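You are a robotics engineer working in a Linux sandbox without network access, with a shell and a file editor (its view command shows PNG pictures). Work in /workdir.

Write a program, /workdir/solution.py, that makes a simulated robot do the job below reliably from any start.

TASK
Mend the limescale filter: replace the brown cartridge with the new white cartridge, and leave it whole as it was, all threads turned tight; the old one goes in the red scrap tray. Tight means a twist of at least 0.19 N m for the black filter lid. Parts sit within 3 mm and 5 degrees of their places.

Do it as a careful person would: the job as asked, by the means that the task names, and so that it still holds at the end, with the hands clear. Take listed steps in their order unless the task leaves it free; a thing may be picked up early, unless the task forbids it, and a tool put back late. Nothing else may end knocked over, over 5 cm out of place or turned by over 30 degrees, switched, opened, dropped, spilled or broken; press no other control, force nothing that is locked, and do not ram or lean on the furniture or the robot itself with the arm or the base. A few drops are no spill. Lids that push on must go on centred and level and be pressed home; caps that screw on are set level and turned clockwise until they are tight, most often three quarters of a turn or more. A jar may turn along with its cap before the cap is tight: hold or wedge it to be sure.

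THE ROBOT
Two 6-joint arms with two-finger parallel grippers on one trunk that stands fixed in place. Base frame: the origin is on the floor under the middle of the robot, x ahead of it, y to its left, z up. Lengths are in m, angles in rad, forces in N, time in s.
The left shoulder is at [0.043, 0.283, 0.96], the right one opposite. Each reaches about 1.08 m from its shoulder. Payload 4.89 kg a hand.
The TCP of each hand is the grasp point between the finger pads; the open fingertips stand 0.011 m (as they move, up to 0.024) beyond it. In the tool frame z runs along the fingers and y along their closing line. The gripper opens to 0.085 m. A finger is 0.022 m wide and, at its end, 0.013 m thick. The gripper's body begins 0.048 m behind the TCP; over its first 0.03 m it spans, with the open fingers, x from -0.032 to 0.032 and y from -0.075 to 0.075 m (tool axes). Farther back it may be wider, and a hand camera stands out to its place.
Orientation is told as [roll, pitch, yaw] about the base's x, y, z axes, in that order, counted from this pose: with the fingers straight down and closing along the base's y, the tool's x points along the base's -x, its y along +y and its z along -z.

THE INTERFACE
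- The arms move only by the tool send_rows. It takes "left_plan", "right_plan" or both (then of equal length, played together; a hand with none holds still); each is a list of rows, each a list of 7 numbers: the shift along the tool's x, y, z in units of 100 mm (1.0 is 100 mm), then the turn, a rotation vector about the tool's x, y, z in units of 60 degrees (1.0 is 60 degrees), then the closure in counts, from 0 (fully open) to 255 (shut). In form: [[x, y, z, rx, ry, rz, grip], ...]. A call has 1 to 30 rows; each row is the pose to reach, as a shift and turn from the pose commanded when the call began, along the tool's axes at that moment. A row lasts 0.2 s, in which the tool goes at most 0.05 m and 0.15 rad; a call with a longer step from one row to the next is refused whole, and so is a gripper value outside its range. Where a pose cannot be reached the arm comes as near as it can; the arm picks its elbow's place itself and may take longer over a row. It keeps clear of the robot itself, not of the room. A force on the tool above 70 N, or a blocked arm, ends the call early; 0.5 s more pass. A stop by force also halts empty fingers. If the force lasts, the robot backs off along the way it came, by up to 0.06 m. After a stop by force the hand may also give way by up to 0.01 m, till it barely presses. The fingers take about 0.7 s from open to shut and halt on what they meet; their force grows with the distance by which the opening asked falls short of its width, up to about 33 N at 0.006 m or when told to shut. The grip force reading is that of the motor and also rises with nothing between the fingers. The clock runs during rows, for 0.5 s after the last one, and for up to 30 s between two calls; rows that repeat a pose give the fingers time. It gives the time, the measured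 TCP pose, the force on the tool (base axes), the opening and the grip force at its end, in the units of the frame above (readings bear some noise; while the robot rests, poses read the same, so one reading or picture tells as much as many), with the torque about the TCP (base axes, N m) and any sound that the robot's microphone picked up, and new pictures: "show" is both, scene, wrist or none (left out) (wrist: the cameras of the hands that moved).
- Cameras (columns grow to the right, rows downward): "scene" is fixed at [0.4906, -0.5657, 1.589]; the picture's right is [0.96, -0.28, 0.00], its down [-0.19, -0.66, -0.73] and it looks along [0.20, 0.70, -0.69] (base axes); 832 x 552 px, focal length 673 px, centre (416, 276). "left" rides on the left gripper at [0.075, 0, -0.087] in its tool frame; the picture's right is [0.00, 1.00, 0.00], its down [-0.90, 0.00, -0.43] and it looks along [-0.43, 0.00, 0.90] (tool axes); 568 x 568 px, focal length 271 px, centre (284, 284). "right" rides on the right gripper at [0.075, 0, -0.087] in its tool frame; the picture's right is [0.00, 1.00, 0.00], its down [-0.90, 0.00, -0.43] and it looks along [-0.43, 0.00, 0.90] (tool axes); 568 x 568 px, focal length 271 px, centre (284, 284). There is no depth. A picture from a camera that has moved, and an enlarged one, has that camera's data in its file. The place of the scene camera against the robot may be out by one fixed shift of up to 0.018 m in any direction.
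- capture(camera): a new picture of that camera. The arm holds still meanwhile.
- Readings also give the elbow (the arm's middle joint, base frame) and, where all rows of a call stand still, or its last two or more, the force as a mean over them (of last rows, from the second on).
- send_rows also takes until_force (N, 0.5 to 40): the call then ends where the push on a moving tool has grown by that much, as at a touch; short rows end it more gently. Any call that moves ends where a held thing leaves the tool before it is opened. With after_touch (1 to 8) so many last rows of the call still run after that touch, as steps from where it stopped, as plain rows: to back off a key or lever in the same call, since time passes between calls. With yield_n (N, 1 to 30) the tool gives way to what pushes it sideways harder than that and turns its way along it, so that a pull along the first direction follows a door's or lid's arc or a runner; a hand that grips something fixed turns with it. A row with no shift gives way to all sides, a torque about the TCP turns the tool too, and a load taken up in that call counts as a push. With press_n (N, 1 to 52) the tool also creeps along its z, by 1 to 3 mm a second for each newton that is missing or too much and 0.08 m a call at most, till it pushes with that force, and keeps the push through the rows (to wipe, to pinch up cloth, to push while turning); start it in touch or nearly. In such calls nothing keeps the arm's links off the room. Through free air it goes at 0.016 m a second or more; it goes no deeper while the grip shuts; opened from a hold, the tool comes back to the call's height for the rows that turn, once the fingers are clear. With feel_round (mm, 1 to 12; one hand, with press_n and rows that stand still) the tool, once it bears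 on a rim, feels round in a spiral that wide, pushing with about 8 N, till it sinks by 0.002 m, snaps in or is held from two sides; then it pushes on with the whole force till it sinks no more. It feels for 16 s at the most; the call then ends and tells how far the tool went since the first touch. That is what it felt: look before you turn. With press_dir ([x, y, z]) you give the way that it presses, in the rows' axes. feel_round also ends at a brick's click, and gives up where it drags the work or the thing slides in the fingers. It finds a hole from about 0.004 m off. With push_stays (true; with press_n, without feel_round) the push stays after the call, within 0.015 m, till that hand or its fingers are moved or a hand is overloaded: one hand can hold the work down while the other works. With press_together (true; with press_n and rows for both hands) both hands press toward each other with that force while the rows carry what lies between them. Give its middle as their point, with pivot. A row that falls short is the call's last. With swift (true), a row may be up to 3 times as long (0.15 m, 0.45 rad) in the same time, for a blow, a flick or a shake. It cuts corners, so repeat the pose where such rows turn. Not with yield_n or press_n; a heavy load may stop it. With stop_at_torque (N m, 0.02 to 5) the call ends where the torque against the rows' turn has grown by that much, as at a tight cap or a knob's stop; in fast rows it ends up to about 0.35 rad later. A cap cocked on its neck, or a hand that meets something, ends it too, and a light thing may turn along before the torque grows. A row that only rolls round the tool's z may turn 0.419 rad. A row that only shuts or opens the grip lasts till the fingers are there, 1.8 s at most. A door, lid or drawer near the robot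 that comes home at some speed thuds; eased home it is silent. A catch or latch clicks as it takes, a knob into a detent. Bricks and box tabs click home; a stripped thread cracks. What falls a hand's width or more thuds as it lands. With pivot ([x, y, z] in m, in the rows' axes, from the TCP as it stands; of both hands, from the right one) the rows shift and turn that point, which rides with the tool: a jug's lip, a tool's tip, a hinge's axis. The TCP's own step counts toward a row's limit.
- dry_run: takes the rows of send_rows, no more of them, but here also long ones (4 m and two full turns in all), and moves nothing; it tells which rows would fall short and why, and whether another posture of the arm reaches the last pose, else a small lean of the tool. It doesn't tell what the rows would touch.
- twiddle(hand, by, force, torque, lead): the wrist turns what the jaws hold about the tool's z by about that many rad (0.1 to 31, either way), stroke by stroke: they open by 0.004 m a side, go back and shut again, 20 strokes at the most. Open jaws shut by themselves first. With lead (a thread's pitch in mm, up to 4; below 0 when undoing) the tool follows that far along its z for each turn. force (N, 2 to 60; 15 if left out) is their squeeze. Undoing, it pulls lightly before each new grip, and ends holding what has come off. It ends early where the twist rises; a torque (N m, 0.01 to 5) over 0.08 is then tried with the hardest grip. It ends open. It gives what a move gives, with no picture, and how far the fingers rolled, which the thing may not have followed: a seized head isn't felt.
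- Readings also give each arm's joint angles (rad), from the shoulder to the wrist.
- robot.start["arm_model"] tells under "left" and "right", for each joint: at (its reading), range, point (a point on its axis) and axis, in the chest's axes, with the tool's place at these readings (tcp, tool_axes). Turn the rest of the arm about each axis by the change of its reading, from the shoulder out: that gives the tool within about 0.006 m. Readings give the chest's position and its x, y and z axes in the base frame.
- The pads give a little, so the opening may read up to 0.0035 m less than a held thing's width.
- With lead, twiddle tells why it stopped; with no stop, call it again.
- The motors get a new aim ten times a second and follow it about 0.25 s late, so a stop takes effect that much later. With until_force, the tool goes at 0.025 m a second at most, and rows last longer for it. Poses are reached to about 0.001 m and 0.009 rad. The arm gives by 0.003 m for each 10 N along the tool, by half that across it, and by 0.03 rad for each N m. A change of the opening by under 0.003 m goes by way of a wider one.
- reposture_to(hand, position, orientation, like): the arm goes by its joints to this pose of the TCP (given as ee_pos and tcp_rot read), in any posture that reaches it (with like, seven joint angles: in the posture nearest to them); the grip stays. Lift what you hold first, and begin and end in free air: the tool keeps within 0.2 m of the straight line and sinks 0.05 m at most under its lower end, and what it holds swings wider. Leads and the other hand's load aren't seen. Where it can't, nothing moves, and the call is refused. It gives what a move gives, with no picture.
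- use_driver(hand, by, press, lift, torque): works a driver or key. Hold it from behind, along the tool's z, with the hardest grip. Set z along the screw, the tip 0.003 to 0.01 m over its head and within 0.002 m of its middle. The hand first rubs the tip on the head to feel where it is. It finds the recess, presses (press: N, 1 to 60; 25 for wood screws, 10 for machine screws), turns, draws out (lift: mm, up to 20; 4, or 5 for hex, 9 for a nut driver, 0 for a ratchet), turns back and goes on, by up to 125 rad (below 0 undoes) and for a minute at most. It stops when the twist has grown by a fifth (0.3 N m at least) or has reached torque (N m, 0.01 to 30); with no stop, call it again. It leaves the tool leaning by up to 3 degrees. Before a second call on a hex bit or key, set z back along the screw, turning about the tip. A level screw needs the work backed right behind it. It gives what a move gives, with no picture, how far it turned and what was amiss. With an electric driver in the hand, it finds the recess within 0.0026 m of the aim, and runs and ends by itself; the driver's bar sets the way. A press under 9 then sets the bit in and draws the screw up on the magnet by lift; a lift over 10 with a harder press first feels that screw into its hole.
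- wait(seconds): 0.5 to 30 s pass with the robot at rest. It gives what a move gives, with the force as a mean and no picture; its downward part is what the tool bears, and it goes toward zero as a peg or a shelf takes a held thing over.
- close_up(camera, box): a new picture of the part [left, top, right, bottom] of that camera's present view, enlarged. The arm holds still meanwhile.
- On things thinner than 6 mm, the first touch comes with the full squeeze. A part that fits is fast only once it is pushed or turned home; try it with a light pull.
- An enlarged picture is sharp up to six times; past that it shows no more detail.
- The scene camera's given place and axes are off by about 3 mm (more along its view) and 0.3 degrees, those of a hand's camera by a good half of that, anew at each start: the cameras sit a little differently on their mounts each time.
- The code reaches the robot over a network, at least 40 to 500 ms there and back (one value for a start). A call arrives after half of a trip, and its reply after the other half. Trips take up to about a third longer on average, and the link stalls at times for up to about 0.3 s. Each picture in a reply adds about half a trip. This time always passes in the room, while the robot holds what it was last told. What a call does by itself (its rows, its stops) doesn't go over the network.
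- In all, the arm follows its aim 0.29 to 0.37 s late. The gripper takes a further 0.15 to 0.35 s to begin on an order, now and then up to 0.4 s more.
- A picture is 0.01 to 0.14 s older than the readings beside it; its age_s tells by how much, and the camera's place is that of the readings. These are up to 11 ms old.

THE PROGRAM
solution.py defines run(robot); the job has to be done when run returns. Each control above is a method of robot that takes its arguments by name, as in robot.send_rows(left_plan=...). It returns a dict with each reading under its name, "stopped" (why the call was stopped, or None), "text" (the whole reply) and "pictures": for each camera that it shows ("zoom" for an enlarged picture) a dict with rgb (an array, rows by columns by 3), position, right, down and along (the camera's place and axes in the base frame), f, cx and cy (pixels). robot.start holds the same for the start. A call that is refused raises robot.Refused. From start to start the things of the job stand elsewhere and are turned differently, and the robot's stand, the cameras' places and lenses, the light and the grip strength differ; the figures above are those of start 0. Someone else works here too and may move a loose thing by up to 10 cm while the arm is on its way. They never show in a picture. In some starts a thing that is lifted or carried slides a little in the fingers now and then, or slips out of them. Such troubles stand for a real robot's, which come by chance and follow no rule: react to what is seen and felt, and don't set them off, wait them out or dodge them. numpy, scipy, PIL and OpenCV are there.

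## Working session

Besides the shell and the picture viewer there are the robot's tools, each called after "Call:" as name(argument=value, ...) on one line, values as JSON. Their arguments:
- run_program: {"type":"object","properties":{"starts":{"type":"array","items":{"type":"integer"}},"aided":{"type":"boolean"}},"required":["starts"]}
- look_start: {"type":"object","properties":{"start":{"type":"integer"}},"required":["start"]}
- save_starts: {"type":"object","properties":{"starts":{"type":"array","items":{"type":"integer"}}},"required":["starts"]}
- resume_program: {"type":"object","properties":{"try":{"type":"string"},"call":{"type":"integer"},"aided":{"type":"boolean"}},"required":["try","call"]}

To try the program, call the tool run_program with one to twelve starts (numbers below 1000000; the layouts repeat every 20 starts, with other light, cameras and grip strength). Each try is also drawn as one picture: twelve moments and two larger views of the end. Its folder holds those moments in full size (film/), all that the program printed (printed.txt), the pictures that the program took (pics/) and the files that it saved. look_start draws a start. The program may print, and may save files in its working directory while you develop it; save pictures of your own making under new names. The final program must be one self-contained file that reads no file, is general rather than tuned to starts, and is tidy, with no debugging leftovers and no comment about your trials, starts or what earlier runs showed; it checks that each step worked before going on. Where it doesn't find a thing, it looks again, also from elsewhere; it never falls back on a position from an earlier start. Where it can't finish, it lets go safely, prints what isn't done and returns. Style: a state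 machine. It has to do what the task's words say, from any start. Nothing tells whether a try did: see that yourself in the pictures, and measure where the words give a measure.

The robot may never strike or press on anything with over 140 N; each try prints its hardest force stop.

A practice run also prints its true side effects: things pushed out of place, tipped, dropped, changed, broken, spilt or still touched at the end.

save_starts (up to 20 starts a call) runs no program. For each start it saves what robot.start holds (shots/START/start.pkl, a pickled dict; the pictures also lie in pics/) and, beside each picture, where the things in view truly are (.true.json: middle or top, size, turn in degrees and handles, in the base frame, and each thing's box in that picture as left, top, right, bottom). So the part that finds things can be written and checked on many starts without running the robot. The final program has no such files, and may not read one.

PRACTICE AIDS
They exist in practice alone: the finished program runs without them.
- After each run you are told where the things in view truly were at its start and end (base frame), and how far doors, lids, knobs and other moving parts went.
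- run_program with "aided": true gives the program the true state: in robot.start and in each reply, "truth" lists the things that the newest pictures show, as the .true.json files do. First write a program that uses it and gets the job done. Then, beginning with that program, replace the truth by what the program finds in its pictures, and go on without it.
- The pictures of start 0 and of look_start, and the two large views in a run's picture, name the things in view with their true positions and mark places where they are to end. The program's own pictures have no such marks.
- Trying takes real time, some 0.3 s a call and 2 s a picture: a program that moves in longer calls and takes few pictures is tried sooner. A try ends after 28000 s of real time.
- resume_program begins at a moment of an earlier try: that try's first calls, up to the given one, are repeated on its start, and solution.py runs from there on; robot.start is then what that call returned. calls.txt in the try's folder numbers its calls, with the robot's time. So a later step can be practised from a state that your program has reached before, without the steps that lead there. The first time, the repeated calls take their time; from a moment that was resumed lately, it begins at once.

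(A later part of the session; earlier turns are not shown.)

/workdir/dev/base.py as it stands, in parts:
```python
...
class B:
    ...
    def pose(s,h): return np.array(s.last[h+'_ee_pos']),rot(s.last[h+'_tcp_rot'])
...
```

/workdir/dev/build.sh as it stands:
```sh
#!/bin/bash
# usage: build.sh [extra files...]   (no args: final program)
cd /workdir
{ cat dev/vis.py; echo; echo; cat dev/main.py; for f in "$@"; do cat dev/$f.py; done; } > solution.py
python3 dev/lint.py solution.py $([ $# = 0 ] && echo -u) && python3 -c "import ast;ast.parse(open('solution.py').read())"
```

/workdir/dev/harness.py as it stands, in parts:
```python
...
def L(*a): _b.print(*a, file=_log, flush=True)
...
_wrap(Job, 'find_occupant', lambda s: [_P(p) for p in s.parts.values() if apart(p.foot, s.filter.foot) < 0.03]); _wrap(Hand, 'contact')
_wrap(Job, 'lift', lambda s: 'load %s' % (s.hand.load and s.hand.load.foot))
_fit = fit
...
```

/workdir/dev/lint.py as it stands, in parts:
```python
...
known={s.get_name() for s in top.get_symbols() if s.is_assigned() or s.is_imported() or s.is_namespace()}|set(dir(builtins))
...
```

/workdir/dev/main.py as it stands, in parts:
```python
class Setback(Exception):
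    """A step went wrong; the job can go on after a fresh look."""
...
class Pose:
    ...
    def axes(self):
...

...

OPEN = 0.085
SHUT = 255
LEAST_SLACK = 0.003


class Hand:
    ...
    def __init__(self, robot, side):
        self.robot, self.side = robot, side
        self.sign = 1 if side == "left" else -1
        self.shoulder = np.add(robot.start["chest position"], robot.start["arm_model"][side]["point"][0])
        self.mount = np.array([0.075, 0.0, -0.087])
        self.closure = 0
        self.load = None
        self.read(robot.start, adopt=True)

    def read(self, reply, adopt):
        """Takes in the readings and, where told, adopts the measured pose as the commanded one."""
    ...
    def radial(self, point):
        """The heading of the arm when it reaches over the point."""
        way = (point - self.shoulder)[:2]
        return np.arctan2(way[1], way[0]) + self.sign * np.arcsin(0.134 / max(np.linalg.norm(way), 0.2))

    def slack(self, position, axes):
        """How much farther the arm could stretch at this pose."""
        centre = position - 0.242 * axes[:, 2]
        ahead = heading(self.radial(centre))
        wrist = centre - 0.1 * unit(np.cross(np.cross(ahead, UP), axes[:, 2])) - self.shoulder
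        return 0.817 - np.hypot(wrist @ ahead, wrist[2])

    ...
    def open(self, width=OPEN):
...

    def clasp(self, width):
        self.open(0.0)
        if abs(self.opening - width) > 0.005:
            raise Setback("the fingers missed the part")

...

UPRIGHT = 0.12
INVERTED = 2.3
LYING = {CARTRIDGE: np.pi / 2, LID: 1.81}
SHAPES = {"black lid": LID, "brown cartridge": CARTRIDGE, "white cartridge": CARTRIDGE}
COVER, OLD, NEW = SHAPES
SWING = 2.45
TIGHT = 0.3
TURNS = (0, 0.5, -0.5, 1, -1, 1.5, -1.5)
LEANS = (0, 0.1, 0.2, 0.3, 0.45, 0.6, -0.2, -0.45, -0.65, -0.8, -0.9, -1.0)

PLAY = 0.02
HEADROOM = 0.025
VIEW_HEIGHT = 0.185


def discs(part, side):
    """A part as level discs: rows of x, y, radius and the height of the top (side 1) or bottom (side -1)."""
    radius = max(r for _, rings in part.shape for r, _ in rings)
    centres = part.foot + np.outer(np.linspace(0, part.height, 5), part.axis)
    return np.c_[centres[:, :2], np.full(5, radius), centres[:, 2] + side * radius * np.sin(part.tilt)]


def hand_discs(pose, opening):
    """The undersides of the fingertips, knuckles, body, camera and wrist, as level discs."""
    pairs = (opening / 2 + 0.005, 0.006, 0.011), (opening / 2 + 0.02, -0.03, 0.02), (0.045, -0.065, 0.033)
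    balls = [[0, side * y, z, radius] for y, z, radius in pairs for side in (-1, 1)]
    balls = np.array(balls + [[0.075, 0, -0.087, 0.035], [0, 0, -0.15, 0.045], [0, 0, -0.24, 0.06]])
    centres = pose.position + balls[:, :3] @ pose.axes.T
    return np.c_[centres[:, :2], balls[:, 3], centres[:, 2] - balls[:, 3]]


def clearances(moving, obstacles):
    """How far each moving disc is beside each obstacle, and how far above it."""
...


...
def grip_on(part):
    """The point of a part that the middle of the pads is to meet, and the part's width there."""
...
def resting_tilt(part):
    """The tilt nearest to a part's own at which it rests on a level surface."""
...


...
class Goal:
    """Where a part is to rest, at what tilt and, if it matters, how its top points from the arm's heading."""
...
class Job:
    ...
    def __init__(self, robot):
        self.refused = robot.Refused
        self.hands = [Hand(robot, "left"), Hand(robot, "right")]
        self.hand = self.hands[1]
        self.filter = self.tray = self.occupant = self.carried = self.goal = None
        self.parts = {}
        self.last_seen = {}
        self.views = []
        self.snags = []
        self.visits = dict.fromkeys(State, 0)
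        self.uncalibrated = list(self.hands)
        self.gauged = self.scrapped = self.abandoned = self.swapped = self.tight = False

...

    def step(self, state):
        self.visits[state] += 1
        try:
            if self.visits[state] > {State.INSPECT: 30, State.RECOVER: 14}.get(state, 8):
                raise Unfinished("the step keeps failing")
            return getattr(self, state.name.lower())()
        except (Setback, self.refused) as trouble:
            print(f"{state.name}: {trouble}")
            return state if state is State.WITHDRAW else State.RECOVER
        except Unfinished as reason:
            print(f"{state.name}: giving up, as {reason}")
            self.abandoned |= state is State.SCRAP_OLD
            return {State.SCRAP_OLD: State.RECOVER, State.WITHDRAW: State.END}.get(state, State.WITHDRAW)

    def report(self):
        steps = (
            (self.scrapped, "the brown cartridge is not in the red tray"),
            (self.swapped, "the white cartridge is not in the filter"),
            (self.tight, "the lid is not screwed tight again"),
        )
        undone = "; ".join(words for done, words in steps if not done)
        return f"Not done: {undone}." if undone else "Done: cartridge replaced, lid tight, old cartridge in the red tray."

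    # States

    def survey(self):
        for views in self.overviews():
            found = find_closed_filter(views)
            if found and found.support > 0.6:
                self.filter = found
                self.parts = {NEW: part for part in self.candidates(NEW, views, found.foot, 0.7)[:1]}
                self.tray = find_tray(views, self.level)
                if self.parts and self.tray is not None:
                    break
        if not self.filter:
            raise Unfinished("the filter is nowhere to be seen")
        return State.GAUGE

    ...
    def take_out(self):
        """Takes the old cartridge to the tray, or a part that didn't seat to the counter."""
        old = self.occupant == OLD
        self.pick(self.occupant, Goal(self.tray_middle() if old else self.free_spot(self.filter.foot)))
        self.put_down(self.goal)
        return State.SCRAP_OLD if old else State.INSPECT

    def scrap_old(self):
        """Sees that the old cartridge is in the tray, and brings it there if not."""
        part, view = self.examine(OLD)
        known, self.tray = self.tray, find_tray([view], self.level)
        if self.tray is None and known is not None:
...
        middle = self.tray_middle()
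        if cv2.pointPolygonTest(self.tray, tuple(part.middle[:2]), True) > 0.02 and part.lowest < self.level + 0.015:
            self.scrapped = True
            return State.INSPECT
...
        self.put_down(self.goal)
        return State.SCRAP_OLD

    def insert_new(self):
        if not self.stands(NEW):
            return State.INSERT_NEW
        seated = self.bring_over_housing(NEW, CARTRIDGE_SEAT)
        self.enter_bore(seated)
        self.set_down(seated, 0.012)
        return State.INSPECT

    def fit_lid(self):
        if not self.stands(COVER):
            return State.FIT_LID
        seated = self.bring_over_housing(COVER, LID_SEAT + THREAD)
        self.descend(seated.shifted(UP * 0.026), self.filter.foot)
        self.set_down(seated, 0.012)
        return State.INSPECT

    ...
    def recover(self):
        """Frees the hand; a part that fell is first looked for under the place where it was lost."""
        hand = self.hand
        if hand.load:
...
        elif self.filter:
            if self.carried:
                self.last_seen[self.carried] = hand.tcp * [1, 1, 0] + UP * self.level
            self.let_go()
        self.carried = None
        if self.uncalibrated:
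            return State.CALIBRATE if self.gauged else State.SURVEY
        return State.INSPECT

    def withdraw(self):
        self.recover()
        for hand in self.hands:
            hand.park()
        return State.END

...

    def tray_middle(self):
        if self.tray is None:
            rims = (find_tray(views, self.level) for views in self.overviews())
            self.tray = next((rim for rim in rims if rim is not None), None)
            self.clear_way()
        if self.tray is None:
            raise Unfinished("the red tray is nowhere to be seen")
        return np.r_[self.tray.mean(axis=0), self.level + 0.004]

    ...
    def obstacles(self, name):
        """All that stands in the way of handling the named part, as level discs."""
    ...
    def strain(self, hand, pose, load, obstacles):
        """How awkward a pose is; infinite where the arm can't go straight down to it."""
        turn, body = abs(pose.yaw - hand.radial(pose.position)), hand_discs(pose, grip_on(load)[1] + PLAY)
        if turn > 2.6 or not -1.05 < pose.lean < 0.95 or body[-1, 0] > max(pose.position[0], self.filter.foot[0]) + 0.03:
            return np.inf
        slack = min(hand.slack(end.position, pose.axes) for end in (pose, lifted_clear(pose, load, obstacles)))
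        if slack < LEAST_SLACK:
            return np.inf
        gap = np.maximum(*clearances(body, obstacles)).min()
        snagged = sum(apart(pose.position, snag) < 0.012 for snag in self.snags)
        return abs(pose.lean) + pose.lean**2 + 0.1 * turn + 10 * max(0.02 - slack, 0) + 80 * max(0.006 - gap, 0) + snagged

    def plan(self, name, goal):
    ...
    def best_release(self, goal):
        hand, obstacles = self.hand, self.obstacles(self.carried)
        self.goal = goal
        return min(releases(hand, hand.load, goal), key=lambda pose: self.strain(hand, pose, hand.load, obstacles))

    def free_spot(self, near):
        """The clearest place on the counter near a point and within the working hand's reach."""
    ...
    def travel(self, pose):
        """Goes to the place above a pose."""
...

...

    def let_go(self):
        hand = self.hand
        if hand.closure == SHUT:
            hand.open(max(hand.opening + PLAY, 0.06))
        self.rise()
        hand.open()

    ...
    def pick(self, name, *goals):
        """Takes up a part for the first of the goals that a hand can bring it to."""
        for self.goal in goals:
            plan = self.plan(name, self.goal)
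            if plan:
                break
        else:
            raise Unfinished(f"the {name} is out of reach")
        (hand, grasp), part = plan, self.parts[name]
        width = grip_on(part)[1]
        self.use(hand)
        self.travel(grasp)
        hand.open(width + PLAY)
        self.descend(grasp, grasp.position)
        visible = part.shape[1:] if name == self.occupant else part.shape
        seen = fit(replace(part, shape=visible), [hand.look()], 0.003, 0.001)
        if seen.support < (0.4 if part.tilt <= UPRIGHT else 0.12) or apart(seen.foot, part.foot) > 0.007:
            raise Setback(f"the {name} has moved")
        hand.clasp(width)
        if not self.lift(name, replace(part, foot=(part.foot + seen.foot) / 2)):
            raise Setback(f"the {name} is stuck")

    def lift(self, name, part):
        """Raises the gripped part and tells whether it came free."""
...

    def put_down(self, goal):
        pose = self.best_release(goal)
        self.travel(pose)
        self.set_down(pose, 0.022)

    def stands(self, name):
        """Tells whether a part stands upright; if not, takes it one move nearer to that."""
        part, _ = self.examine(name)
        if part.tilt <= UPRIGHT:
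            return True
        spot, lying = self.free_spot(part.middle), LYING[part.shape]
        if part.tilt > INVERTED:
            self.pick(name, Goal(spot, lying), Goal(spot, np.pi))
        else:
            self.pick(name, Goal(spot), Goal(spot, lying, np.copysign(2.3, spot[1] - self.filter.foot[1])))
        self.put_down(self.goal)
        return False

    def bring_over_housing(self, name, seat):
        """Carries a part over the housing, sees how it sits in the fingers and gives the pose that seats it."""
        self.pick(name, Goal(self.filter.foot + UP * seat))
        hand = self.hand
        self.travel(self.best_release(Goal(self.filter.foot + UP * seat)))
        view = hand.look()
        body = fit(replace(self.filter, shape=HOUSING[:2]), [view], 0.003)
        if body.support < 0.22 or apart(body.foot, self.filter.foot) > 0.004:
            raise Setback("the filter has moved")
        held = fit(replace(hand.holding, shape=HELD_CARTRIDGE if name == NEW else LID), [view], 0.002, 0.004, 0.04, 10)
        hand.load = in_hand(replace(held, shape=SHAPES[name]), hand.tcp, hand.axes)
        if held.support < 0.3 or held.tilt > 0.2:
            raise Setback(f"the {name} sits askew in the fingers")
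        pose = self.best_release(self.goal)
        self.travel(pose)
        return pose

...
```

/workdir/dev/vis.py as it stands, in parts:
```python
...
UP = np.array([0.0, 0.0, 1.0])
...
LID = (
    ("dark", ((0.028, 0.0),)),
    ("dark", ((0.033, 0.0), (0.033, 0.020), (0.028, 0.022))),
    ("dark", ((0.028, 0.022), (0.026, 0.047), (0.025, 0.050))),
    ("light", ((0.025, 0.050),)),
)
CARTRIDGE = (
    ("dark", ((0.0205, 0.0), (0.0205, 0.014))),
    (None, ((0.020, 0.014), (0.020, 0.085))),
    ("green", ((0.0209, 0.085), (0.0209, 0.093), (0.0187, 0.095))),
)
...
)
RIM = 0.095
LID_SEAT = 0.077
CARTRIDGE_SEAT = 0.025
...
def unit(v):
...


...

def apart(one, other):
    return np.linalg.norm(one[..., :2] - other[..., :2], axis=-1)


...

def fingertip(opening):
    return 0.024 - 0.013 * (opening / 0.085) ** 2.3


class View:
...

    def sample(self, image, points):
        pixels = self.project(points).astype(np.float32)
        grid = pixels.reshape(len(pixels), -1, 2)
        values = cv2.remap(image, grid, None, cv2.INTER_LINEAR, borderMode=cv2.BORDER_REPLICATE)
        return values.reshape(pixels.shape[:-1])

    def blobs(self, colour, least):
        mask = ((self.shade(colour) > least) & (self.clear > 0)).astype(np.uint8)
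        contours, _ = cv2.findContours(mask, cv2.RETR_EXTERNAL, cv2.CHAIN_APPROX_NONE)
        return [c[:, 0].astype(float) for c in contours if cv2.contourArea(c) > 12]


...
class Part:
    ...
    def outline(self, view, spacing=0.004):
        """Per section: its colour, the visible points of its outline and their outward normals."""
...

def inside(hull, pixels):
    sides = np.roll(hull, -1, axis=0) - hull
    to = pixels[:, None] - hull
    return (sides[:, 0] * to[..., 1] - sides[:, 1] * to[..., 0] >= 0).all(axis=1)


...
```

```bash
cd /workdir && python3 - <<'EOF'
m=open('dev/main.py').read()
def rep(a,b,n=1):
    global m
    assert m.count(a)==n,(m.count(a),a)
    m=m.replace(a,b)

# goals are passed, not stored
rep("self.filter = self.tray = self.occupant = self.carried = self.goal = None","self.filter = self.tray = self.occupant = self.carried = None")
rep('''        self.pick(self.occupant, Goal(self.tray_middle() if old else self.free_spot(self.filter.foot)))
        self.put_down(self.goal)
''','''        self.put_down(self.pick(self.occupant, Goal(self.tray_middle() if old else self.free_spot(self.filter.foot))))
''')
rep('''        self.pick(OLD, Goal(middle, resting_tilt(part)))
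        self.put_down(self.goal)
''','''        self.put_down(self.pick(OLD, Goal(middle, resting_tilt(part))))
''')
rep('''        hand, obstacles = self.hand, self.obstacles(self.carried)
        self.goal = goal
''','''        hand, obstacles = self.hand, self.obstacles(self.carried)
''')
rep('''        """Takes up a part for the first of the goals that a hand can bring it to."""
        for self.goal in goals:
            plan = self.plan(name, self.goal)
''','''        """Takes up a part for the first of the goals that a hand can bring it to, and gives that goal."""
        for goal in goals:
            plan = self.plan(name, goal)
''')
rep('''            raise Setback(f"the {name} is stuck")
''','''            raise Setback(f"the {name} is stuck")
        return goal
''')
rep('''        if part.tilt > INVERTED:
            self.pick(name, Goal(spot, lying), Goal(spot, np.pi))
        else:
            self.pick(name, Goal(spot), Goal(spot, lying, np.copysign(2.3, spot[1] - self.filter.foot[1])))
        self.put_down(self.goal)
''','''        if part.tilt > INVERTED:
            goals = Goal(spot, lying), Goal(spot, np.pi)
        else:
            goals = Goal(spot), Goal(spot, lying, np.copysign(2.3, spot[1] - self.filter.foot[1]))
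        self.put_down(self.pick(name, *goals))
''')
rep('''        self.pick(name, Goal(self.filter.foot + UP * seat))
        hand = self.hand
        self.travel(self.best_release(Goal(self.filter.foot + UP * seat)))
''','''        goal = self.pick(name, Goal(self.filter.foot + UP * seat))
        hand = self.hand
        self.travel(self.best_release(goal))
''')
rep("pose = self.best_release(self.goal)","pose = self.best_release(goal)")

# long lines
rep('''        undone = "; ".join(words for done, words in steps if not done)
        return f"Not done: {undone}." if undone else "Done: cartridge replaced, lid tight, old cartridge in the red tray."
''','''        undone = "; ".join(words for done, words in steps if not done)
        return f"Not done: {undone}." if undone else "Done: cartridge replaced, lid tight, old cartridge in the tray."
''')
rep('''        turn, body = abs(pose.yaw - hand.radial(pose.position)), hand_discs(pose, grip_on(load)[1] + PLAY)
        if turn > 2.6 or not -1.05 < pose.lean < 0.95 or body[-1, 0] > max(pose.position[0], self.filter.foot[0]) + 0.03:
            return np.inf
''','''        turn, body = abs(pose.yaw - hand.radial(pose.position)), hand_discs(pose, grip_on(load)[1] + PLAY)
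        wrist_behind = body[-1, 0] - max(pose.position[0], self.filter.foot[0])
        if turn > 2.6 or not -1.05 < pose.lean < 0.95 or wrist_behind > 0.03:
            return np.inf
''')
rep('''        gap = np.maximum(*clearances(body, obstacles)).min()
        snagged = sum(apart(pose.position, snag) < 0.012 for snag in self.snags)
        return abs(pose.lean) + pose.lean**2 + 0.1 * turn + 10 * max(0.02 - slack, 0) + 80 * max(0.006 - gap, 0) + snagged
''','''        gap = np.maximum(*clearances(body, obstacles)).min()
        cramped = 80 * max(0.006 - gap, 0) + sum(apart(pose.position, snag) < 0.012 for snag in self.snags)
        return abs(pose.lean) + pose.lean**2 + 0.1 * turn + 10 * max(0.02 - slack, 0) + cramped
''')

# named arm dimensions
rep('''OPEN = 0.085
SHUT = 255
LEAST_SLACK = 0.003
''','''# Gripper and arm.
OPEN = 0.085
SHUT = 255
CAMERA_MOUNT = (0.075, 0.0, -0.087)
WRIST_LINKS = (0.134, 0.1, 0.242)
ARM_LENGTH = 0.817
LEAST_SLACK = 0.003
''')
rep("self.mount = np.array([0.075, 0.0, -0.087])","self.mount = np.array(CAMERA_MOUNT)")
rep("np.arcsin(0.134 / max(","np.arcsin(WRIST_LINKS[0] / max(")
rep("centre = position - 0.242 * axes[:, 2]","centre = position - WRIST_LINKS[2] * axes[:, 2]")
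rep("wrist = centre - 0.1 * unit(","wrist = centre - WRIST_LINKS[1] * unit(")
rep("return 0.817 - np.hypot","return ARM_LENGTH - np.hypot")
rep("[[0.075, 0, -0.087, 0.035], [0, 0, -0.15","[[*CAMERA_MOUNT, 0.035], [0, 0, -0.15")
i=m.index("UPRIGHT = 0.12"); j=m.index("def discs(part, side):")
m=m[:i]+'''SHAPES = {"black lid": LID, "brown cartridge": CARTRIDGE, "white cartridge": CARTRIDGE}
COVER, OLD, NEW = SHAPES

# Tilts of a part's axis from the vertical.
UPRIGHT = 0.12
INVERTED = 2.3
LYING = {CARTRIDGE: np.pi / 2, LID: 1.81}

# Screwing: how far the wrist winds to either side, and the twist at which the lid counts as tight.
SWING = 2.45
TIGHT = 0.3

# The turns and leans of the hand that are weighed for a grasp.
TURNS = (0, 0.5, -0.5, 1, -1, 1.5, -1.5)
LEANS = (0, 0.1, 0.2, 0.3, 0.45, 0.6, -0.2, -0.45, -0.65, -0.8, -0.9, -1.0)

# Room between the open fingers and a part, under a carried part, and under the empty hand.
PLAY = 0.02
HEADROOM = 0.025
VIEW_HEIGHT = 0.185


'''+m[j:]

# docstrings
rep('''    def survey(self):
''','''    def survey(self):
        """Finds the closed filter, the new cartridge and the tray from afar."""
''')
rep('''    def insert_new(self):
''','''    def insert_new(self):
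        """Stands the new cartridge up if need be, and lowers it into the housing."""
''')
rep('''    def fit_lid(self):
''','''    def fit_lid(self):
        """Stands the lid up if need be, and sets it level on the thread."""
''')
rep('''    def step(self, state):
''','''    def step(self, state):
        """Runs one state. A setback leads to RECOVER; the filter is still mended if the old cartridge is lost."""
''')
rep('''    def clasp(self, width):
''','''    def clasp(self, width):
        """Shuts the fingers and checks that they hold something of that width."""
''')
rep('''    def tray_middle(self):
''','''    def tray_middle(self):
        """The middle of the tray's floor; the tray is searched for if it isn't known."""
''')
rep('''    def put_down(self, goal):
''','''    def put_down(self, goal):
        """Carries the held part to a goal on the counter or in the tray."""
''')
rep('''    def let_go(self):
''','''    def let_go(self):
        """Opens just enough to rise clear, then fully."""
''')
rep('''    def withdraw(self):
''','''    def withdraw(self):
        """Frees the hands and takes both clear of the work."""
''')
rep('''        """Frees the hand; a part that fell is first looked for under the place where it was lost."""''',
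    '''        """Frees the hand, and notes where a part was lost so that the search begins there."""''')
open('dev/main.py','w').write(m)

v=open('dev/vis.py').read()
def repv(a,b):
    global v
    assert v.count(a)==1,(v.count(a),a)
    v=v.replace(a,b)
repv('''RIM = 0.095
''','''
# Heights over the housing's foot, then the thread's length and pitch.
RIM = 0.095
''')
repv('''def apart(one, other):
''','''def apart(one, other):
    """The level distance between points."""
''')
repv('''def fingertip(opening):
''','''def fingertip(opening):
    """How far the fingertips stand beyond the TCP."""
''')
repv('''def inside(hull, pixels):
''','''def inside(hull, pixels):
    """Which of the pixels lie in a convex outline."""
''')
repv('''    def sample(self, image, points):
''','''    def sample(self, image, points):
        """The image's values where the points show."""
''')
repv('''    def blobs(self, colour, least):
''','''    def blobs(self, colour, least):
        """The outlines of the patches that have at least so much of a colour."""
''')
open('dev/vis.py','w').write(v)
EOF
dev/build.sh; awk 'length>120{print FILENAME": "FNR": "length}' solution.py; sed -n '/^class State/,/# Looking/p' solution.py
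```

```text
unused local tip in __init__
unused local side in __init__
unused local circle in outline
unused local rough in find_filter
unused local circle in blackness
unused local foot in find_occupant
unused globals []
unused attrs ['__init__', 'calibrate', 'fit_lid', 'gauge', 'insert_new', 'inspect', 'pose_at', 'run', 'scrap_old', 'survey', 'take_out', 'tighten', 'unscrew', 'withdraw']
lint done
class State(Enum):
    SURVEY = auto()
    GAUGE = auto()
    CALIBRATE = auto()
    INSPECT = auto()
    UNSCREW = auto()
    TAKE_OUT = auto()
    SCRAP_OLD = auto()
    INSERT_NEW = auto()
    FIT_LID = auto()
    TIGHTEN = auto()
    RECOVER = auto()
    WITHDRAW = auto()
    END = auto()


class Job:
    """The state machine: each state's method does its step and returns the next state."""

    def __init__(self, robot):
        self.refused = robot.Refused
        self.hands = [Hand(robot, "left"), Hand(robot, "right")]
        self.hand = self.hands[1]
        self.filter = self.tray = self.occupant = self.carried = None
        self.parts = {}
        self.last_seen = {}
        self.views = []
        self.snags = []
        self.visits = dict.fromkeys(State, 0)
        self.uncalibrated = list(self.hands)
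        self.gauged = self.scrapped = self.abandoned = self.swapped = self.tight = False

    @property
    def level(self):
        return self.filter.foot[2]

    def step(self, state):
        """Runs one state. A setback leads to RECOVER; the filter is still mended if the old cartridge is lost."""
        self.visits[state] += 1
        try:
            if self.visits[state] > {State.INSPECT: 30, State.RECOVER: 14}.get(state, 8):
                raise Unfinished("the step keeps failing")
            return getattr(self, state.name.lower())()
        except (Setback, self.refused) as trouble:
            print(f"{state.name}: {trouble}")
            return state if state is State.WITHDRAW else State.RECOVER
        except Unfinished as reason:
            print(f"{state.name}: giving up, as {reason}")
            self.abandoned |= state is State.SCRAP_OLD
            return {State.SCRAP_OLD: State.RECOVER, State.WITHDRAW: State.END}.get(state, State.WITHDRAW)

    def report(self):
        steps = (
            (self.scrapped, "the brown cartridge is not in the red tray"),
            (self.swapped, "the white cartridge is not in the filter"),
            (self.tight, "the lid is not screwed tight again"),
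        )
        undone = "; ".join(words for done, words in steps if not done)
        return f"Not done: {undone}." if undone else "Done: cartridge replaced, lid tight, old cartridge in the tray."

    # States

    def survey(self):
        """Finds the closed filter, the new cartridge and the tray from afar."""
        for views in self.overviews():
            found = find_closed_filter(views)
            if found and found.support > 0.6:
                self.filter = found
                self.parts = {NEW: part for part in self.candidates(NEW, views, found.foot, 0.7)[:1]}
                self.tray = find_tray(views, self.level)
                if self.parts and self.tray is not None:
                    break
        if not self.filter:
            raise Unfinished("the filter is nowhere to be seen")
        return State.GAUGE

    def gauge(self):
        """Finds the counter's height by touching the lid with shut fingers."""
        self.use(self.nearest(self.filter.foot))
        self.view_filter()
        hand, height = self.hand, self.filter.height + fingertip(0.0)
        hand.open(0.0)
        if not hand.feel(Pose(self.filter.foot + UP * (height - 0.012), hand.aim.yaw), 0.002):
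            raise Setback("the fingers missed the lid")
        touched = self.filter.foot = hand.tcp - UP * height
        self.rise()
        hand.open()
        self.view_filter()
        if apart(self.filter.foot, touched) > 0.012:
            raise Setback("the filter has moved")
        self.filter.foot[2], self.gauged = touched[2], True
        return State.CALIBRATE

    def calibrate(self):
        """Finds where a hand's camera sits on its mount, from two sides of the closed filter."""
        self.use(max(self.uncalibrated, key=lambda hand: apart(self.filter.foot, hand.shoulder)))
        views = [self.view_filter(), self.hover(self.filter.foot, -SWING)]
        fits = [fit(self.filter, [view], 0.004, 0.003, rounds=9) for view in views]
        model = np.vstack([np.c_[np.eye(3)[:, :2], -view.tool] for view in views])
        seen = np.concatenate([part.foot - UP * self.level for part in fits])
        place, offset = np.split(np.linalg.lstsq(model, seen, rcond=None)[0], [2])
        if min(part.support for part in fits) < 0.35 or np.linalg.norm(offset) > 0.012:
            raise Setback("the two views of the filter disagree")
        self.filter.foot[:2] = place
        self.hand.mount = self.hand.mount + offset
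        self.uncalibrated.remove(self.hand)
        return State.CALIBRATE if self.uncalibrated else State.INSPECT

    def inspect(self):
        """Looks at the filter and picks the next step from what is in and on it."""
        self.use(self.hand)
        self.occupant = self.find_occupant(self.view_filter())
        part = self.parts.get(self.occupant)
        if self.occupant == COVER:
            gap = part.foot[2] - self.level - LID_SEAT
            if gap > THREAD + 0.006 or part.tilt > 2 * UPRIGHT:
                return State.TAKE_OUT
            if not self.swapped or gap > (0.004 if self.tight else THREAD + 0.004) or part.tilt > UPRIGHT:
                return State.UNSCREW
            return State.WITHDRAW if self.tight else State.TIGHTEN
        self.swapped = self.occupant == NEW and part.foot[2] - self.level - CARTRIDGE_SEAT < 0.008
        if part and not self.swapped:
            return State.TAKE_OUT
        if not (self.scrapped or self.abandoned):
            return State.SCRAP_OLD
        return State.FIT_LID if self.swapped else State.INSERT_NEW

    def unscrew(self):
        """Each stroke rises a little more than the thread: once nothing pulls back, the lid is off."""
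        self.tight = self.swapped = False
        hand, width = self.reach_for_lid(-SWING)
        start, lid = hand.aim, self.parts[COVER].foot - hand.tcp
        undone = (self.parts[COVER].foot[2] - self.level - LID_SEAT) / THREAD
        for stroke in range(7):
            hand.clasp(width)
            if stroke or undone < 0.75:
                hand.spin(-2 * SWING, -PITCH * SWING / np.pi - 0.003, stop_at_torque=0.35 if stroke else 1.0)
            if hand.force[2] > -1.5 and self.lift(COVER, Part(LID, hand.tcp + lid, UP)):
                hand.spin(hand.aim.yaw - hand.radial(hand.tcp))
                self.put_down(Goal(self.free_spot(hand.tcp)))
                return State.INSPECT
            self.wind_back(start, width)
        raise Setback("the lid doesn't come off")

    def take_out(self):
        """Takes the old cartridge to the tray, or a part that didn't seat to the counter."""
        old = self.occupant == OLD
        self.put_down(self.pick(self.occupant, Goal(self.tray_middle() if old else self.free_spot(self.filter.foot))))
        return State.SCRAP_OLD if old else State.INSPECT

    def scrap_old(self):
        """Sees that the old cartridge is in the tray, and brings it there if not."""
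        part, view = self.examine(OLD)
        known, self.tray = self.tray, find_tray([view], self.level)
        if self.tray is None and known is not None:
            self.tray = find_tray([self.look_down(np.r_[known.mean(axis=0), self.level])], self.level)
        middle = self.tray_middle()
        if cv2.pointPolygonTest(self.tray, tuple(part.middle[:2]), True) > 0.02 and part.lowest < self.level + 0.015:
            self.scrapped = True
            return State.INSPECT
        self.put_down(self.pick(OLD, Goal(middle, resting_tilt(part))))
        return State.SCRAP_OLD

    def insert_new(self):
        """Stands the new cartridge up if need be, and lowers it into the housing."""
        if not self.stands(NEW):
            return State.INSERT_NEW
        seated = self.bring_over_housing(NEW, CARTRIDGE_SEAT)
        self.enter_bore(seated)
        self.set_down(seated, 0.012)
        return State.INSPECT

    def fit_lid(self):
        """Stands the lid up if need be, and sets it level on the thread."""
        if not self.stands(COVER):
            return State.FIT_LID
        seated = self.bring_over_housing(COVER, LID_SEAT + THREAD)
        self.descend(seated.shifted(UP * 0.026), self.filter.foot)
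        self.set_down(seated, 0.012)
        return State.INSPECT

    def tighten(self):
        """Turns the lid in long strokes till it bites, then in small steps till it is tight."""
        hand, width = self.reach_for_lid(SWING - 0.1)
        start, stroke = hand.aim, 2 * SWING - 0.2
        for _ in range(7):
            hand.clasp(width)
            bites = hand.spin(stroke, PITCH * stroke / (2 * np.pi) + 0.001, 0.2, stop_at_torque=0.15)
            while (bites or hand.twist > 0.1) and not self.tight and hand.aim.yaw > start.yaw - stroke - 0.55:
                bites = hand.spin(0.04)
                self.tight = hand.twist >= TIGHT
            if self.tight:
                self.let_go()
                return State.INSPECT
            self.wind_back(start, width)
        return State.UNSCREW

    def recover(self):
        """Frees the hand, and notes where a part was lost so that the search begins there."""
        hand = self.hand
        if hand.load:
            self.put_down(Goal(self.free_spot(hand.tcp), resting_tilt(hand.holding)))
        elif self.filter:
            if self.carried:
                self.last_seen[self.carried] = hand.tcp * [1, 1, 0] + UP * self.level
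            self.let_go()
        self.carried = None
        if self.uncalibrated:
            return State.CALIBRATE if self.gauged else State.SURVEY
        return State.INSPECT

    def withdraw(self):
        """Frees the hands and takes both clear of the work."""
        self.recover()
        for hand in self.hands:
            hand.park()
        return State.END

    # Looking
```

```bash
cd /workdir && cat >> dev/harness.py <<'EOF'
_br = brownness
def brownness(*a):
    import sys
    r = _br(*a); L('  brownness %.2f' % r, sys._getframe(1).f_code.co_name, np.round(a[0].middle, 3)); return r
EOF
sed -i "s/^_wrap(Job, 'lift'/_wrap(Job, 'search'); _wrap(Job, 'lift'/" dev/harness.py; dev/build.sh harness
```

```text
lint done
```

Call:
run_program(starts=[65,66,67,68,69,70,71,72,73,74,75,76], aided=true)

```text
start 65: the program ran to its end; ended at 380 s after 150 calls; force stops 0; side effects: none; picture: runs/015_start65/film.png
truly, at the start (base frame, m): limescale filter housing middle [0.807, -0.045, 0.887], turned -88.0 degrees; white cartridge middle [0.733, -0.292, 0.891], turned 128.0 degrees; black filter lid middle [0.807, -0.045, 0.942], turned -88.0 degrees; filter scrap top [0.792, 0.283, 0.844], turned -110.0 degrees; red scrap tray middle [0.792, 0.283, 0.857], turned -110.0 degrees; small grey tray middle [0.768, -0.264, 0.846], turned -87.0 degrees
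truly, at the end (base frame, m): limescale filter housing middle [0.807, -0.045, 0.887], turned -88.0 degrees; white cartridge middle [0.807, -0.045, 0.912], turned 146.0 degrees; black filter lid middle [0.807, -0.045, 0.942], turned -176.0 degrees; brown cartridge middle [0.787, 0.28, 0.891], turned -65.0 degrees; filter scrap top [0.792, 0.283, 0.844], turned -110.0 degrees; small grey tray middle [0.768, -0.264, 0.846], turned -87.0 degrees; red scrap tray middle [0.792, 0.283, 0.857], turned -110.0 degrees
Done: cartridge replaced, lid tight, old cartridge in the tray.
t 380

start 66: the program ran to its end; ended at 414 s after 155 calls; force stops 0; side effects: none; picture: runs/015_start66/film.png
truly, at the start (base frame, m): limescale filter housing middle [0.751, -0.005, 0.887], turned -141.0 degrees; white cartridge middle [0.746, -0.239, 0.891], turned -52.0 degrees; black filter lid middle [0.751, -0.005, 0.942], turned -141.0 degrees; filter scrap top [0.744, 0.278, 0.844], turned -97.0 degrees; red scrap tray middle [0.744, 0.278, 0.857], turned -97.0 degrees; small grey tray middle [0.752, -0.279, 0.846], turned -76.0 degrees
truly, at the end (base frame, m): limescale filter housing middle [0.751, -0.005, 0.887], turned -141.0 degrees; white cartridge middle [0.75, -0.005, 0.912], turned -34.0 degrees; black filter lid middle [0.751, -0.005, 0.942], turned 125.0 degrees; brown cartridge middle [0.74, 0.277, 0.891], turned -119.0 degrees; red scrap tray middle [0.744, 0.278, 0.857], turned -97.0 degrees; small grey tray middle [0.752, -0.279, 0.846], turned -76.0 degrees
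FIT_LID: the part slipped out of the fingers
Done: cartridge replaced, lid tight, old cartridge in the tray.
t 414

start 67: the program ran to its end; ended at 405 s after 153 calls; force stops 0; side effects: none; picture: runs/015_start67/film.png
truly, at the start (base frame, m): limescale filter housing middle [0.745, 0.019, 0.887], turned -129.0 degrees; white cartridge middle [0.812, -0.224, 0.891], turned 149.0 degrees; black filter lid middle [0.745, 0.019, 0.942], turned -129.0 degrees; filter scrap top [0.719, 0.242, 0.844], turned -94.0 degrees; small grey tray middle [0.764, -0.247, 0.846], turned -65.0 degrees
truly, at the end (base frame, m): limescale filter housing middle [0.745, 0.019, 0.887], turned -129.0 degrees; black filter lid middle [0.745, 0.019, 0.942], turned 145.0 degrees; brown cartridge middle [0.715, 0.24, 0.891], turned -112.0 degrees; filter scrap top [0.719, 0.242, 0.844], turned -94.0 degrees; red scrap tray middle [0.719, 0.242, 0.857], turned -94.0 degrees; small grey tray middle [0.764, -0.247, 0.846], turned -65.0 degrees
Done: cartridge replaced, lid tight, old cartridge in the tray.
t 405

start 68: the program ran to its end; ended at 387 s after 152 calls; force stops 0; side effects: none; picture: runs/015_start68/film.png
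truly, at the start (base frame, m): limescale filter housing middle [0.833, -0.037, 0.887], turned -65.0 degrees; white cartridge middle [0.687, -0.148, 0.887], turned 74.0 degrees; black filter lid middle [0.833, -0.037, 0.942], turned -65.0 degrees; filter scrap top [0.784, 0.237, 0.844], turned -95.0 degrees; red scrap tray middle [0.784, 0.237, 0.857], turned -95.0 degrees; small grey tray middle [0.827, -0.316, 0.846], turned -80.0 degrees
truly, at the end (base frame, m): limescale filter housing middle [0.833, -0.037, 0.887], turned -65.0 degrees; white cartridge middle [0.834, -0.037, 0.912], turned 79.0 degrees; black filter lid middle [0.833, -0.037, 0.942], turned -155.0 degrees; brown cartridge middle [0.78, 0.238, 0.891], turned -47.0 degrees; filter scrap top [0.784, 0.237, 0.844], turned -95.0 degrees
Done: cartridge replaced, lid tight, old cartridge in the tray.
t 387

start 69: the program ran to its end; ended at 384 s after 144 calls; force stops 0; side effects: none; picture: runs/015_start69/film.png
truly, at the start (base frame, m): limescale filter housing middle [0.799, -0.012, 0.887], turned -76.0 degrees; white cartridge middle [0.717, -0.317, 0.891], turned -168.0 degrees; black filter lid middle [0.799, -0.012, 0.942], turned -76.0 degrees; filter scrap top [0.752, 0.275, 0.844], turned -63.0 degrees; small grey tray middle [0.742, -0.285, 0.846], turned -76.0 degrees
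truly, at the end (base frame, m): limescale filter housing middle [0.799, -0.012, 0.887], turned -76.0 degrees; white cartridge middle [0.8, -0.012, 0.912], turned -145.0 degrees; black filter lid middle [0.799, -0.012, 0.942], turned -167.0 degrees; brown cartridge middle [0.75, 0.275, 0.891], turned -55.0 degrees; filter scrap top [0.752, 0.275, 0.844], turned -63.0 degrees; small grey tray middle [0.742, -0.285, 0.846], turned -76.0 degrees; red scrap tray middle [0.752, 0.275, 0.857], turned -63.0 degrees
Done: cartridge replaced, lid tight, old cartridge in the tray.
t 384

start 70: the program ran to its end; ended at 361 s after 148 calls; force stops 0; side effects: none; picture: runs/015_start70/film.png
truly, at the start (base frame, m): limescale filter housing middle [0.79, -0.07, 0.887], turned -74.0 degrees; white cartridge middle [0.745, -0.42, 0.891], turned 125.0 degrees; black filter lid middle [0.79, -0.07, 0.942], turned -74.0 degrees; filter scrap top [0.736, 0.188, 0.844], turned -107.0 degrees; small grey tray middle [0.768, -0.37, 0.846], turned -97.0 degrees; red scrap tray middle [0.736, 0.188, 0.857], turned -107.0 degrees
truly, at the end (base frame, m): limescale filter housing middle [0.79, -0.07, 0.887], turned -74.0 degrees; white cartridge middle [0.79, -0.069, 0.912], turned 151.0 degrees; black filter lid middle [0.79, -0.07, 0.942], turned -168.0 degrees; brown cartridge middle [0.735, 0.188, 0.891], turned -56.0 degrees; filter scrap top [0.736, 0.188, 0.844], turned -107.0 degrees; small grey tray middle [0.768, -0.37, 0.846], turned -97.0 degrees; red scrap tray middle [0.736, 0.188, 0.857], turned -107.0 degrees
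Done: cartridge replaced, lid tight, old cartridge in the tray.
t 361

start 71: the program ran to its end; ended at 424 s after 159 calls; force stops 0; side effects: none; picture: runs/015_start71/film.png
truly, at the start (base frame, m): limescale filter housing middle [0.752, -0.087, 0.887], turned -52.0 degrees; white cartridge middle [0.764, -0.26, 0.891], turned 57.0 degrees; black filter lid middle [0.752, -0.087, 0.942], turned -52.0 degrees; filter scrap top [0.756, 0.236, 0.844], turned -86.0 degrees; small grey tray middle [0.804, -0.313, 0.846], turned -90.0 degrees; red scrap tray middle [0.756, 0.236, 0.857], turned -86.0 degrees
truly, at the end (base frame, m): limescale filter housing middle [0.752, -0.087, 0.887], turned -52.0 degrees; white cartridge middle [0.753, -0.087, 0.912], turned 71.0 degrees; black filter lid middle [0.752, -0.087, 0.942], turned -149.0 degrees; brown cartridge middle [0.755, 0.238, 0.891], turned -29.0 degrees; filter scrap top [0.756, 0.236, 0.844], turned -86.0 degrees; red scrap tray middle [0.756, 0.236, 0.857], turned -86.0 degrees; small grey tray middle [0.804, -0.313, 0.846], turned -90.0 degrees
FIT_LID: the black lid has moved
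Done: cartridge replaced, lid tight, old cartridge in the tray.
t 424

start 72: the program ran to its end; ended at 399 s after 145 calls; force stops 0; side effects: none; picture: runs/015_start72/film.png
truly, at the start (base frame, m): limescale filter housing middle [0.714, -0.064, 0.887], turned -100.0 degrees; white cartridge middle [0.749, -0.204, 0.887], turned -36.0 degrees; black filter lid middle [0.714, -0.064, 0.942], turned -100.0 degrees; filter scrap top [0.753, 0.177, 0.844], turned -70.0 degrees; red scrap tray middle [0.753, 0.177, 0.857], turned -70.0 degrees
truly, at the end (base frame, m): limescale filter housing middle [0.714, -0.064, 0.887], turned -100.0 degrees; white cartridge middle [0.715, -0.064, 0.912], turned -24.0 degrees; black filter lid middle [0.714, -0.064, 0.942], turned 171.0 degrees; small grey tray middle [0.742, -0.394, 0.846], turned -108.0 degrees
Done: cartridge replaced, lid tight, old cartridge in the tray.
t 399

start 73: the program ran to its end; ended at 363 s after 151 calls; force stops 0; side effects: none; picture: runs/015_start73/film.png
truly, at the start (base frame, m): limescale filter housing middle [0.817, -0.063, 0.887], turned -62.0 degrees; white cartridge middle [0.807, -0.328, 0.891], turned -104.0 degrees; black filter lid middle [0.817, -0.063, 0.942], turned -62.0 degrees; filter scrap top [0.75, 0.229, 0.844], turned -77.0 degrees; red scrap tray middle [0.75, 0.229, 0.857], turned -77.0 degrees
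truly, at the end (base frame, m): limescale filter housing middle [0.817, -0.063, 0.887], turned -62.0 degrees; white cartridge middle [0.817, -0.064, 0.912], turned -85.0 degrees; black filter lid middle [0.817, -0.063, 0.942], turned -152.0 degrees; brown cartridge middle [0.745, 0.231, 0.891], turned -43.0 degrees; filter scrap top [0.75, 0.229, 0.844], turned -77.0 degrees; red scrap tray middle [0.75, 0.229, 0.857], turned -77.0 degrees
Done: cartridge replaced, lid tight, old cartridge in the tray.
t 363

start 74: the program ran to its end; ended at 407 s after 152 calls; force stops 0; side effects: none; picture: runs/015_start74/film.png
truly, at the start (base frame, m): limescale filter housing middle [0.816, -0.092, 0.887], turned -85.0 degrees; white cartridge middle [0.785, -0.315, 0.891], turned -150.0 degrees; black filter lid middle [0.816, -0.092, 0.942], turned -85.0 degrees; filter scrap top [0.882, 0.116, 0.844], turned -89.0 degrees; small grey tray middle [0.826, -0.356, 0.846], turned -82.0 degrees
truly, at the end (base frame, m): limescale filter housing middle [0.816, -0.092, 0.887], turned -85.0 degrees; white cartridge middle [0.816, -0.092, 0.912], turned -135.0 degrees; black filter lid middle [0.816, -0.092, 0.942], turned 155.0 degrees; brown cartridge middle [0.873, 0.101, 0.891], turned -72.0 degrees; filter scrap top [0.882, 0.116, 0.844], turned -89.0 degrees
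Done: cartridge replaced, lid tight, old cartridge in the tray.
t 406

start 75: the program ran to its end; ended at 378 s after 147 calls; force stops 0; side effects: none; picture: runs/015_start75/film.png
truly, at the start (base frame, m): limescale filter housing middle [0.75, -0.029, 0.887], turned -46.0 degrees; white cartridge middle [0.713, -0.242, 0.891], turned 49.0 degrees; black filter lid middle [0.75, -0.029, 0.942], turned -46.0 degrees; filter scrap top [0.779, 0.208, 0.844], turned -84.0 degrees; small grey tray middle [0.762, -0.283, 0.846], turned -98.0 degrees; red scrap tray middle [0.779, 0.208, 0.857], turned -84.0 degrees
truly, at the end (base frame, m): limescale filter housing middle [0.75, -0.029, 0.887], turned -46.0 degrees; white cartridge middle [0.751, -0.03, 0.912], turned 65.0 degrees; black filter lid middle [0.75, -0.029, 0.942], turned -136.0 degrees; brown cartridge middle [0.776, 0.208, 0.891], turned -28.0 degrees; filter scrap top [0.779, 0.208, 0.844], turned -84.0 degrees; small grey tray middle [0.762, -0.283, 0.846], turned -98.0 degrees
Done: cartridge replaced, lid tight, old cartridge in the tray.
t 377

start 76: the program ran to its end; ended at 379 s after 140 calls; force stops 0; side effects: none; picture: runs/015_start76/film.png
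truly, at the start (base frame, m): limescale filter housing middle [0.784, 0.005, 0.887], turned -103.0 degrees; white cartridge middle [0.688, -0.27, 0.891], turned -11.0 degrees; black filter lid middle [0.784, 0.005, 0.942], turned -103.0 degrees; filter scrap top [0.747, 0.261, 0.844], turned -87.0 degrees; small grey tray middle [0.713, -0.212, 0.846], turned -84.0 degrees; red scrap tray middle [0.747, 0.261, 0.857], turned -87.0 degrees
truly, at the end (base frame, m): limescale filter housing middle [0.784, 0.005, 0.887], turned -103.0 degrees; black filter lid middle [0.784, 0.005, 0.942], turned 165.0 degrees; brown cartridge middle [0.742, 0.258, 0.891], turned -85.0 degrees; filter scrap top [0.747, 0.261, 0.844], turned -87.0 degrees; red scrap tray middle [0.747, 0.261, 0.857], turned -87.0 degrees; small grey tray middle [0.713, -0.212, 0.846], turned -84.0 degrees
Done: cartridge replaced, lid tight, old cartridge in the tray.
t 379
```

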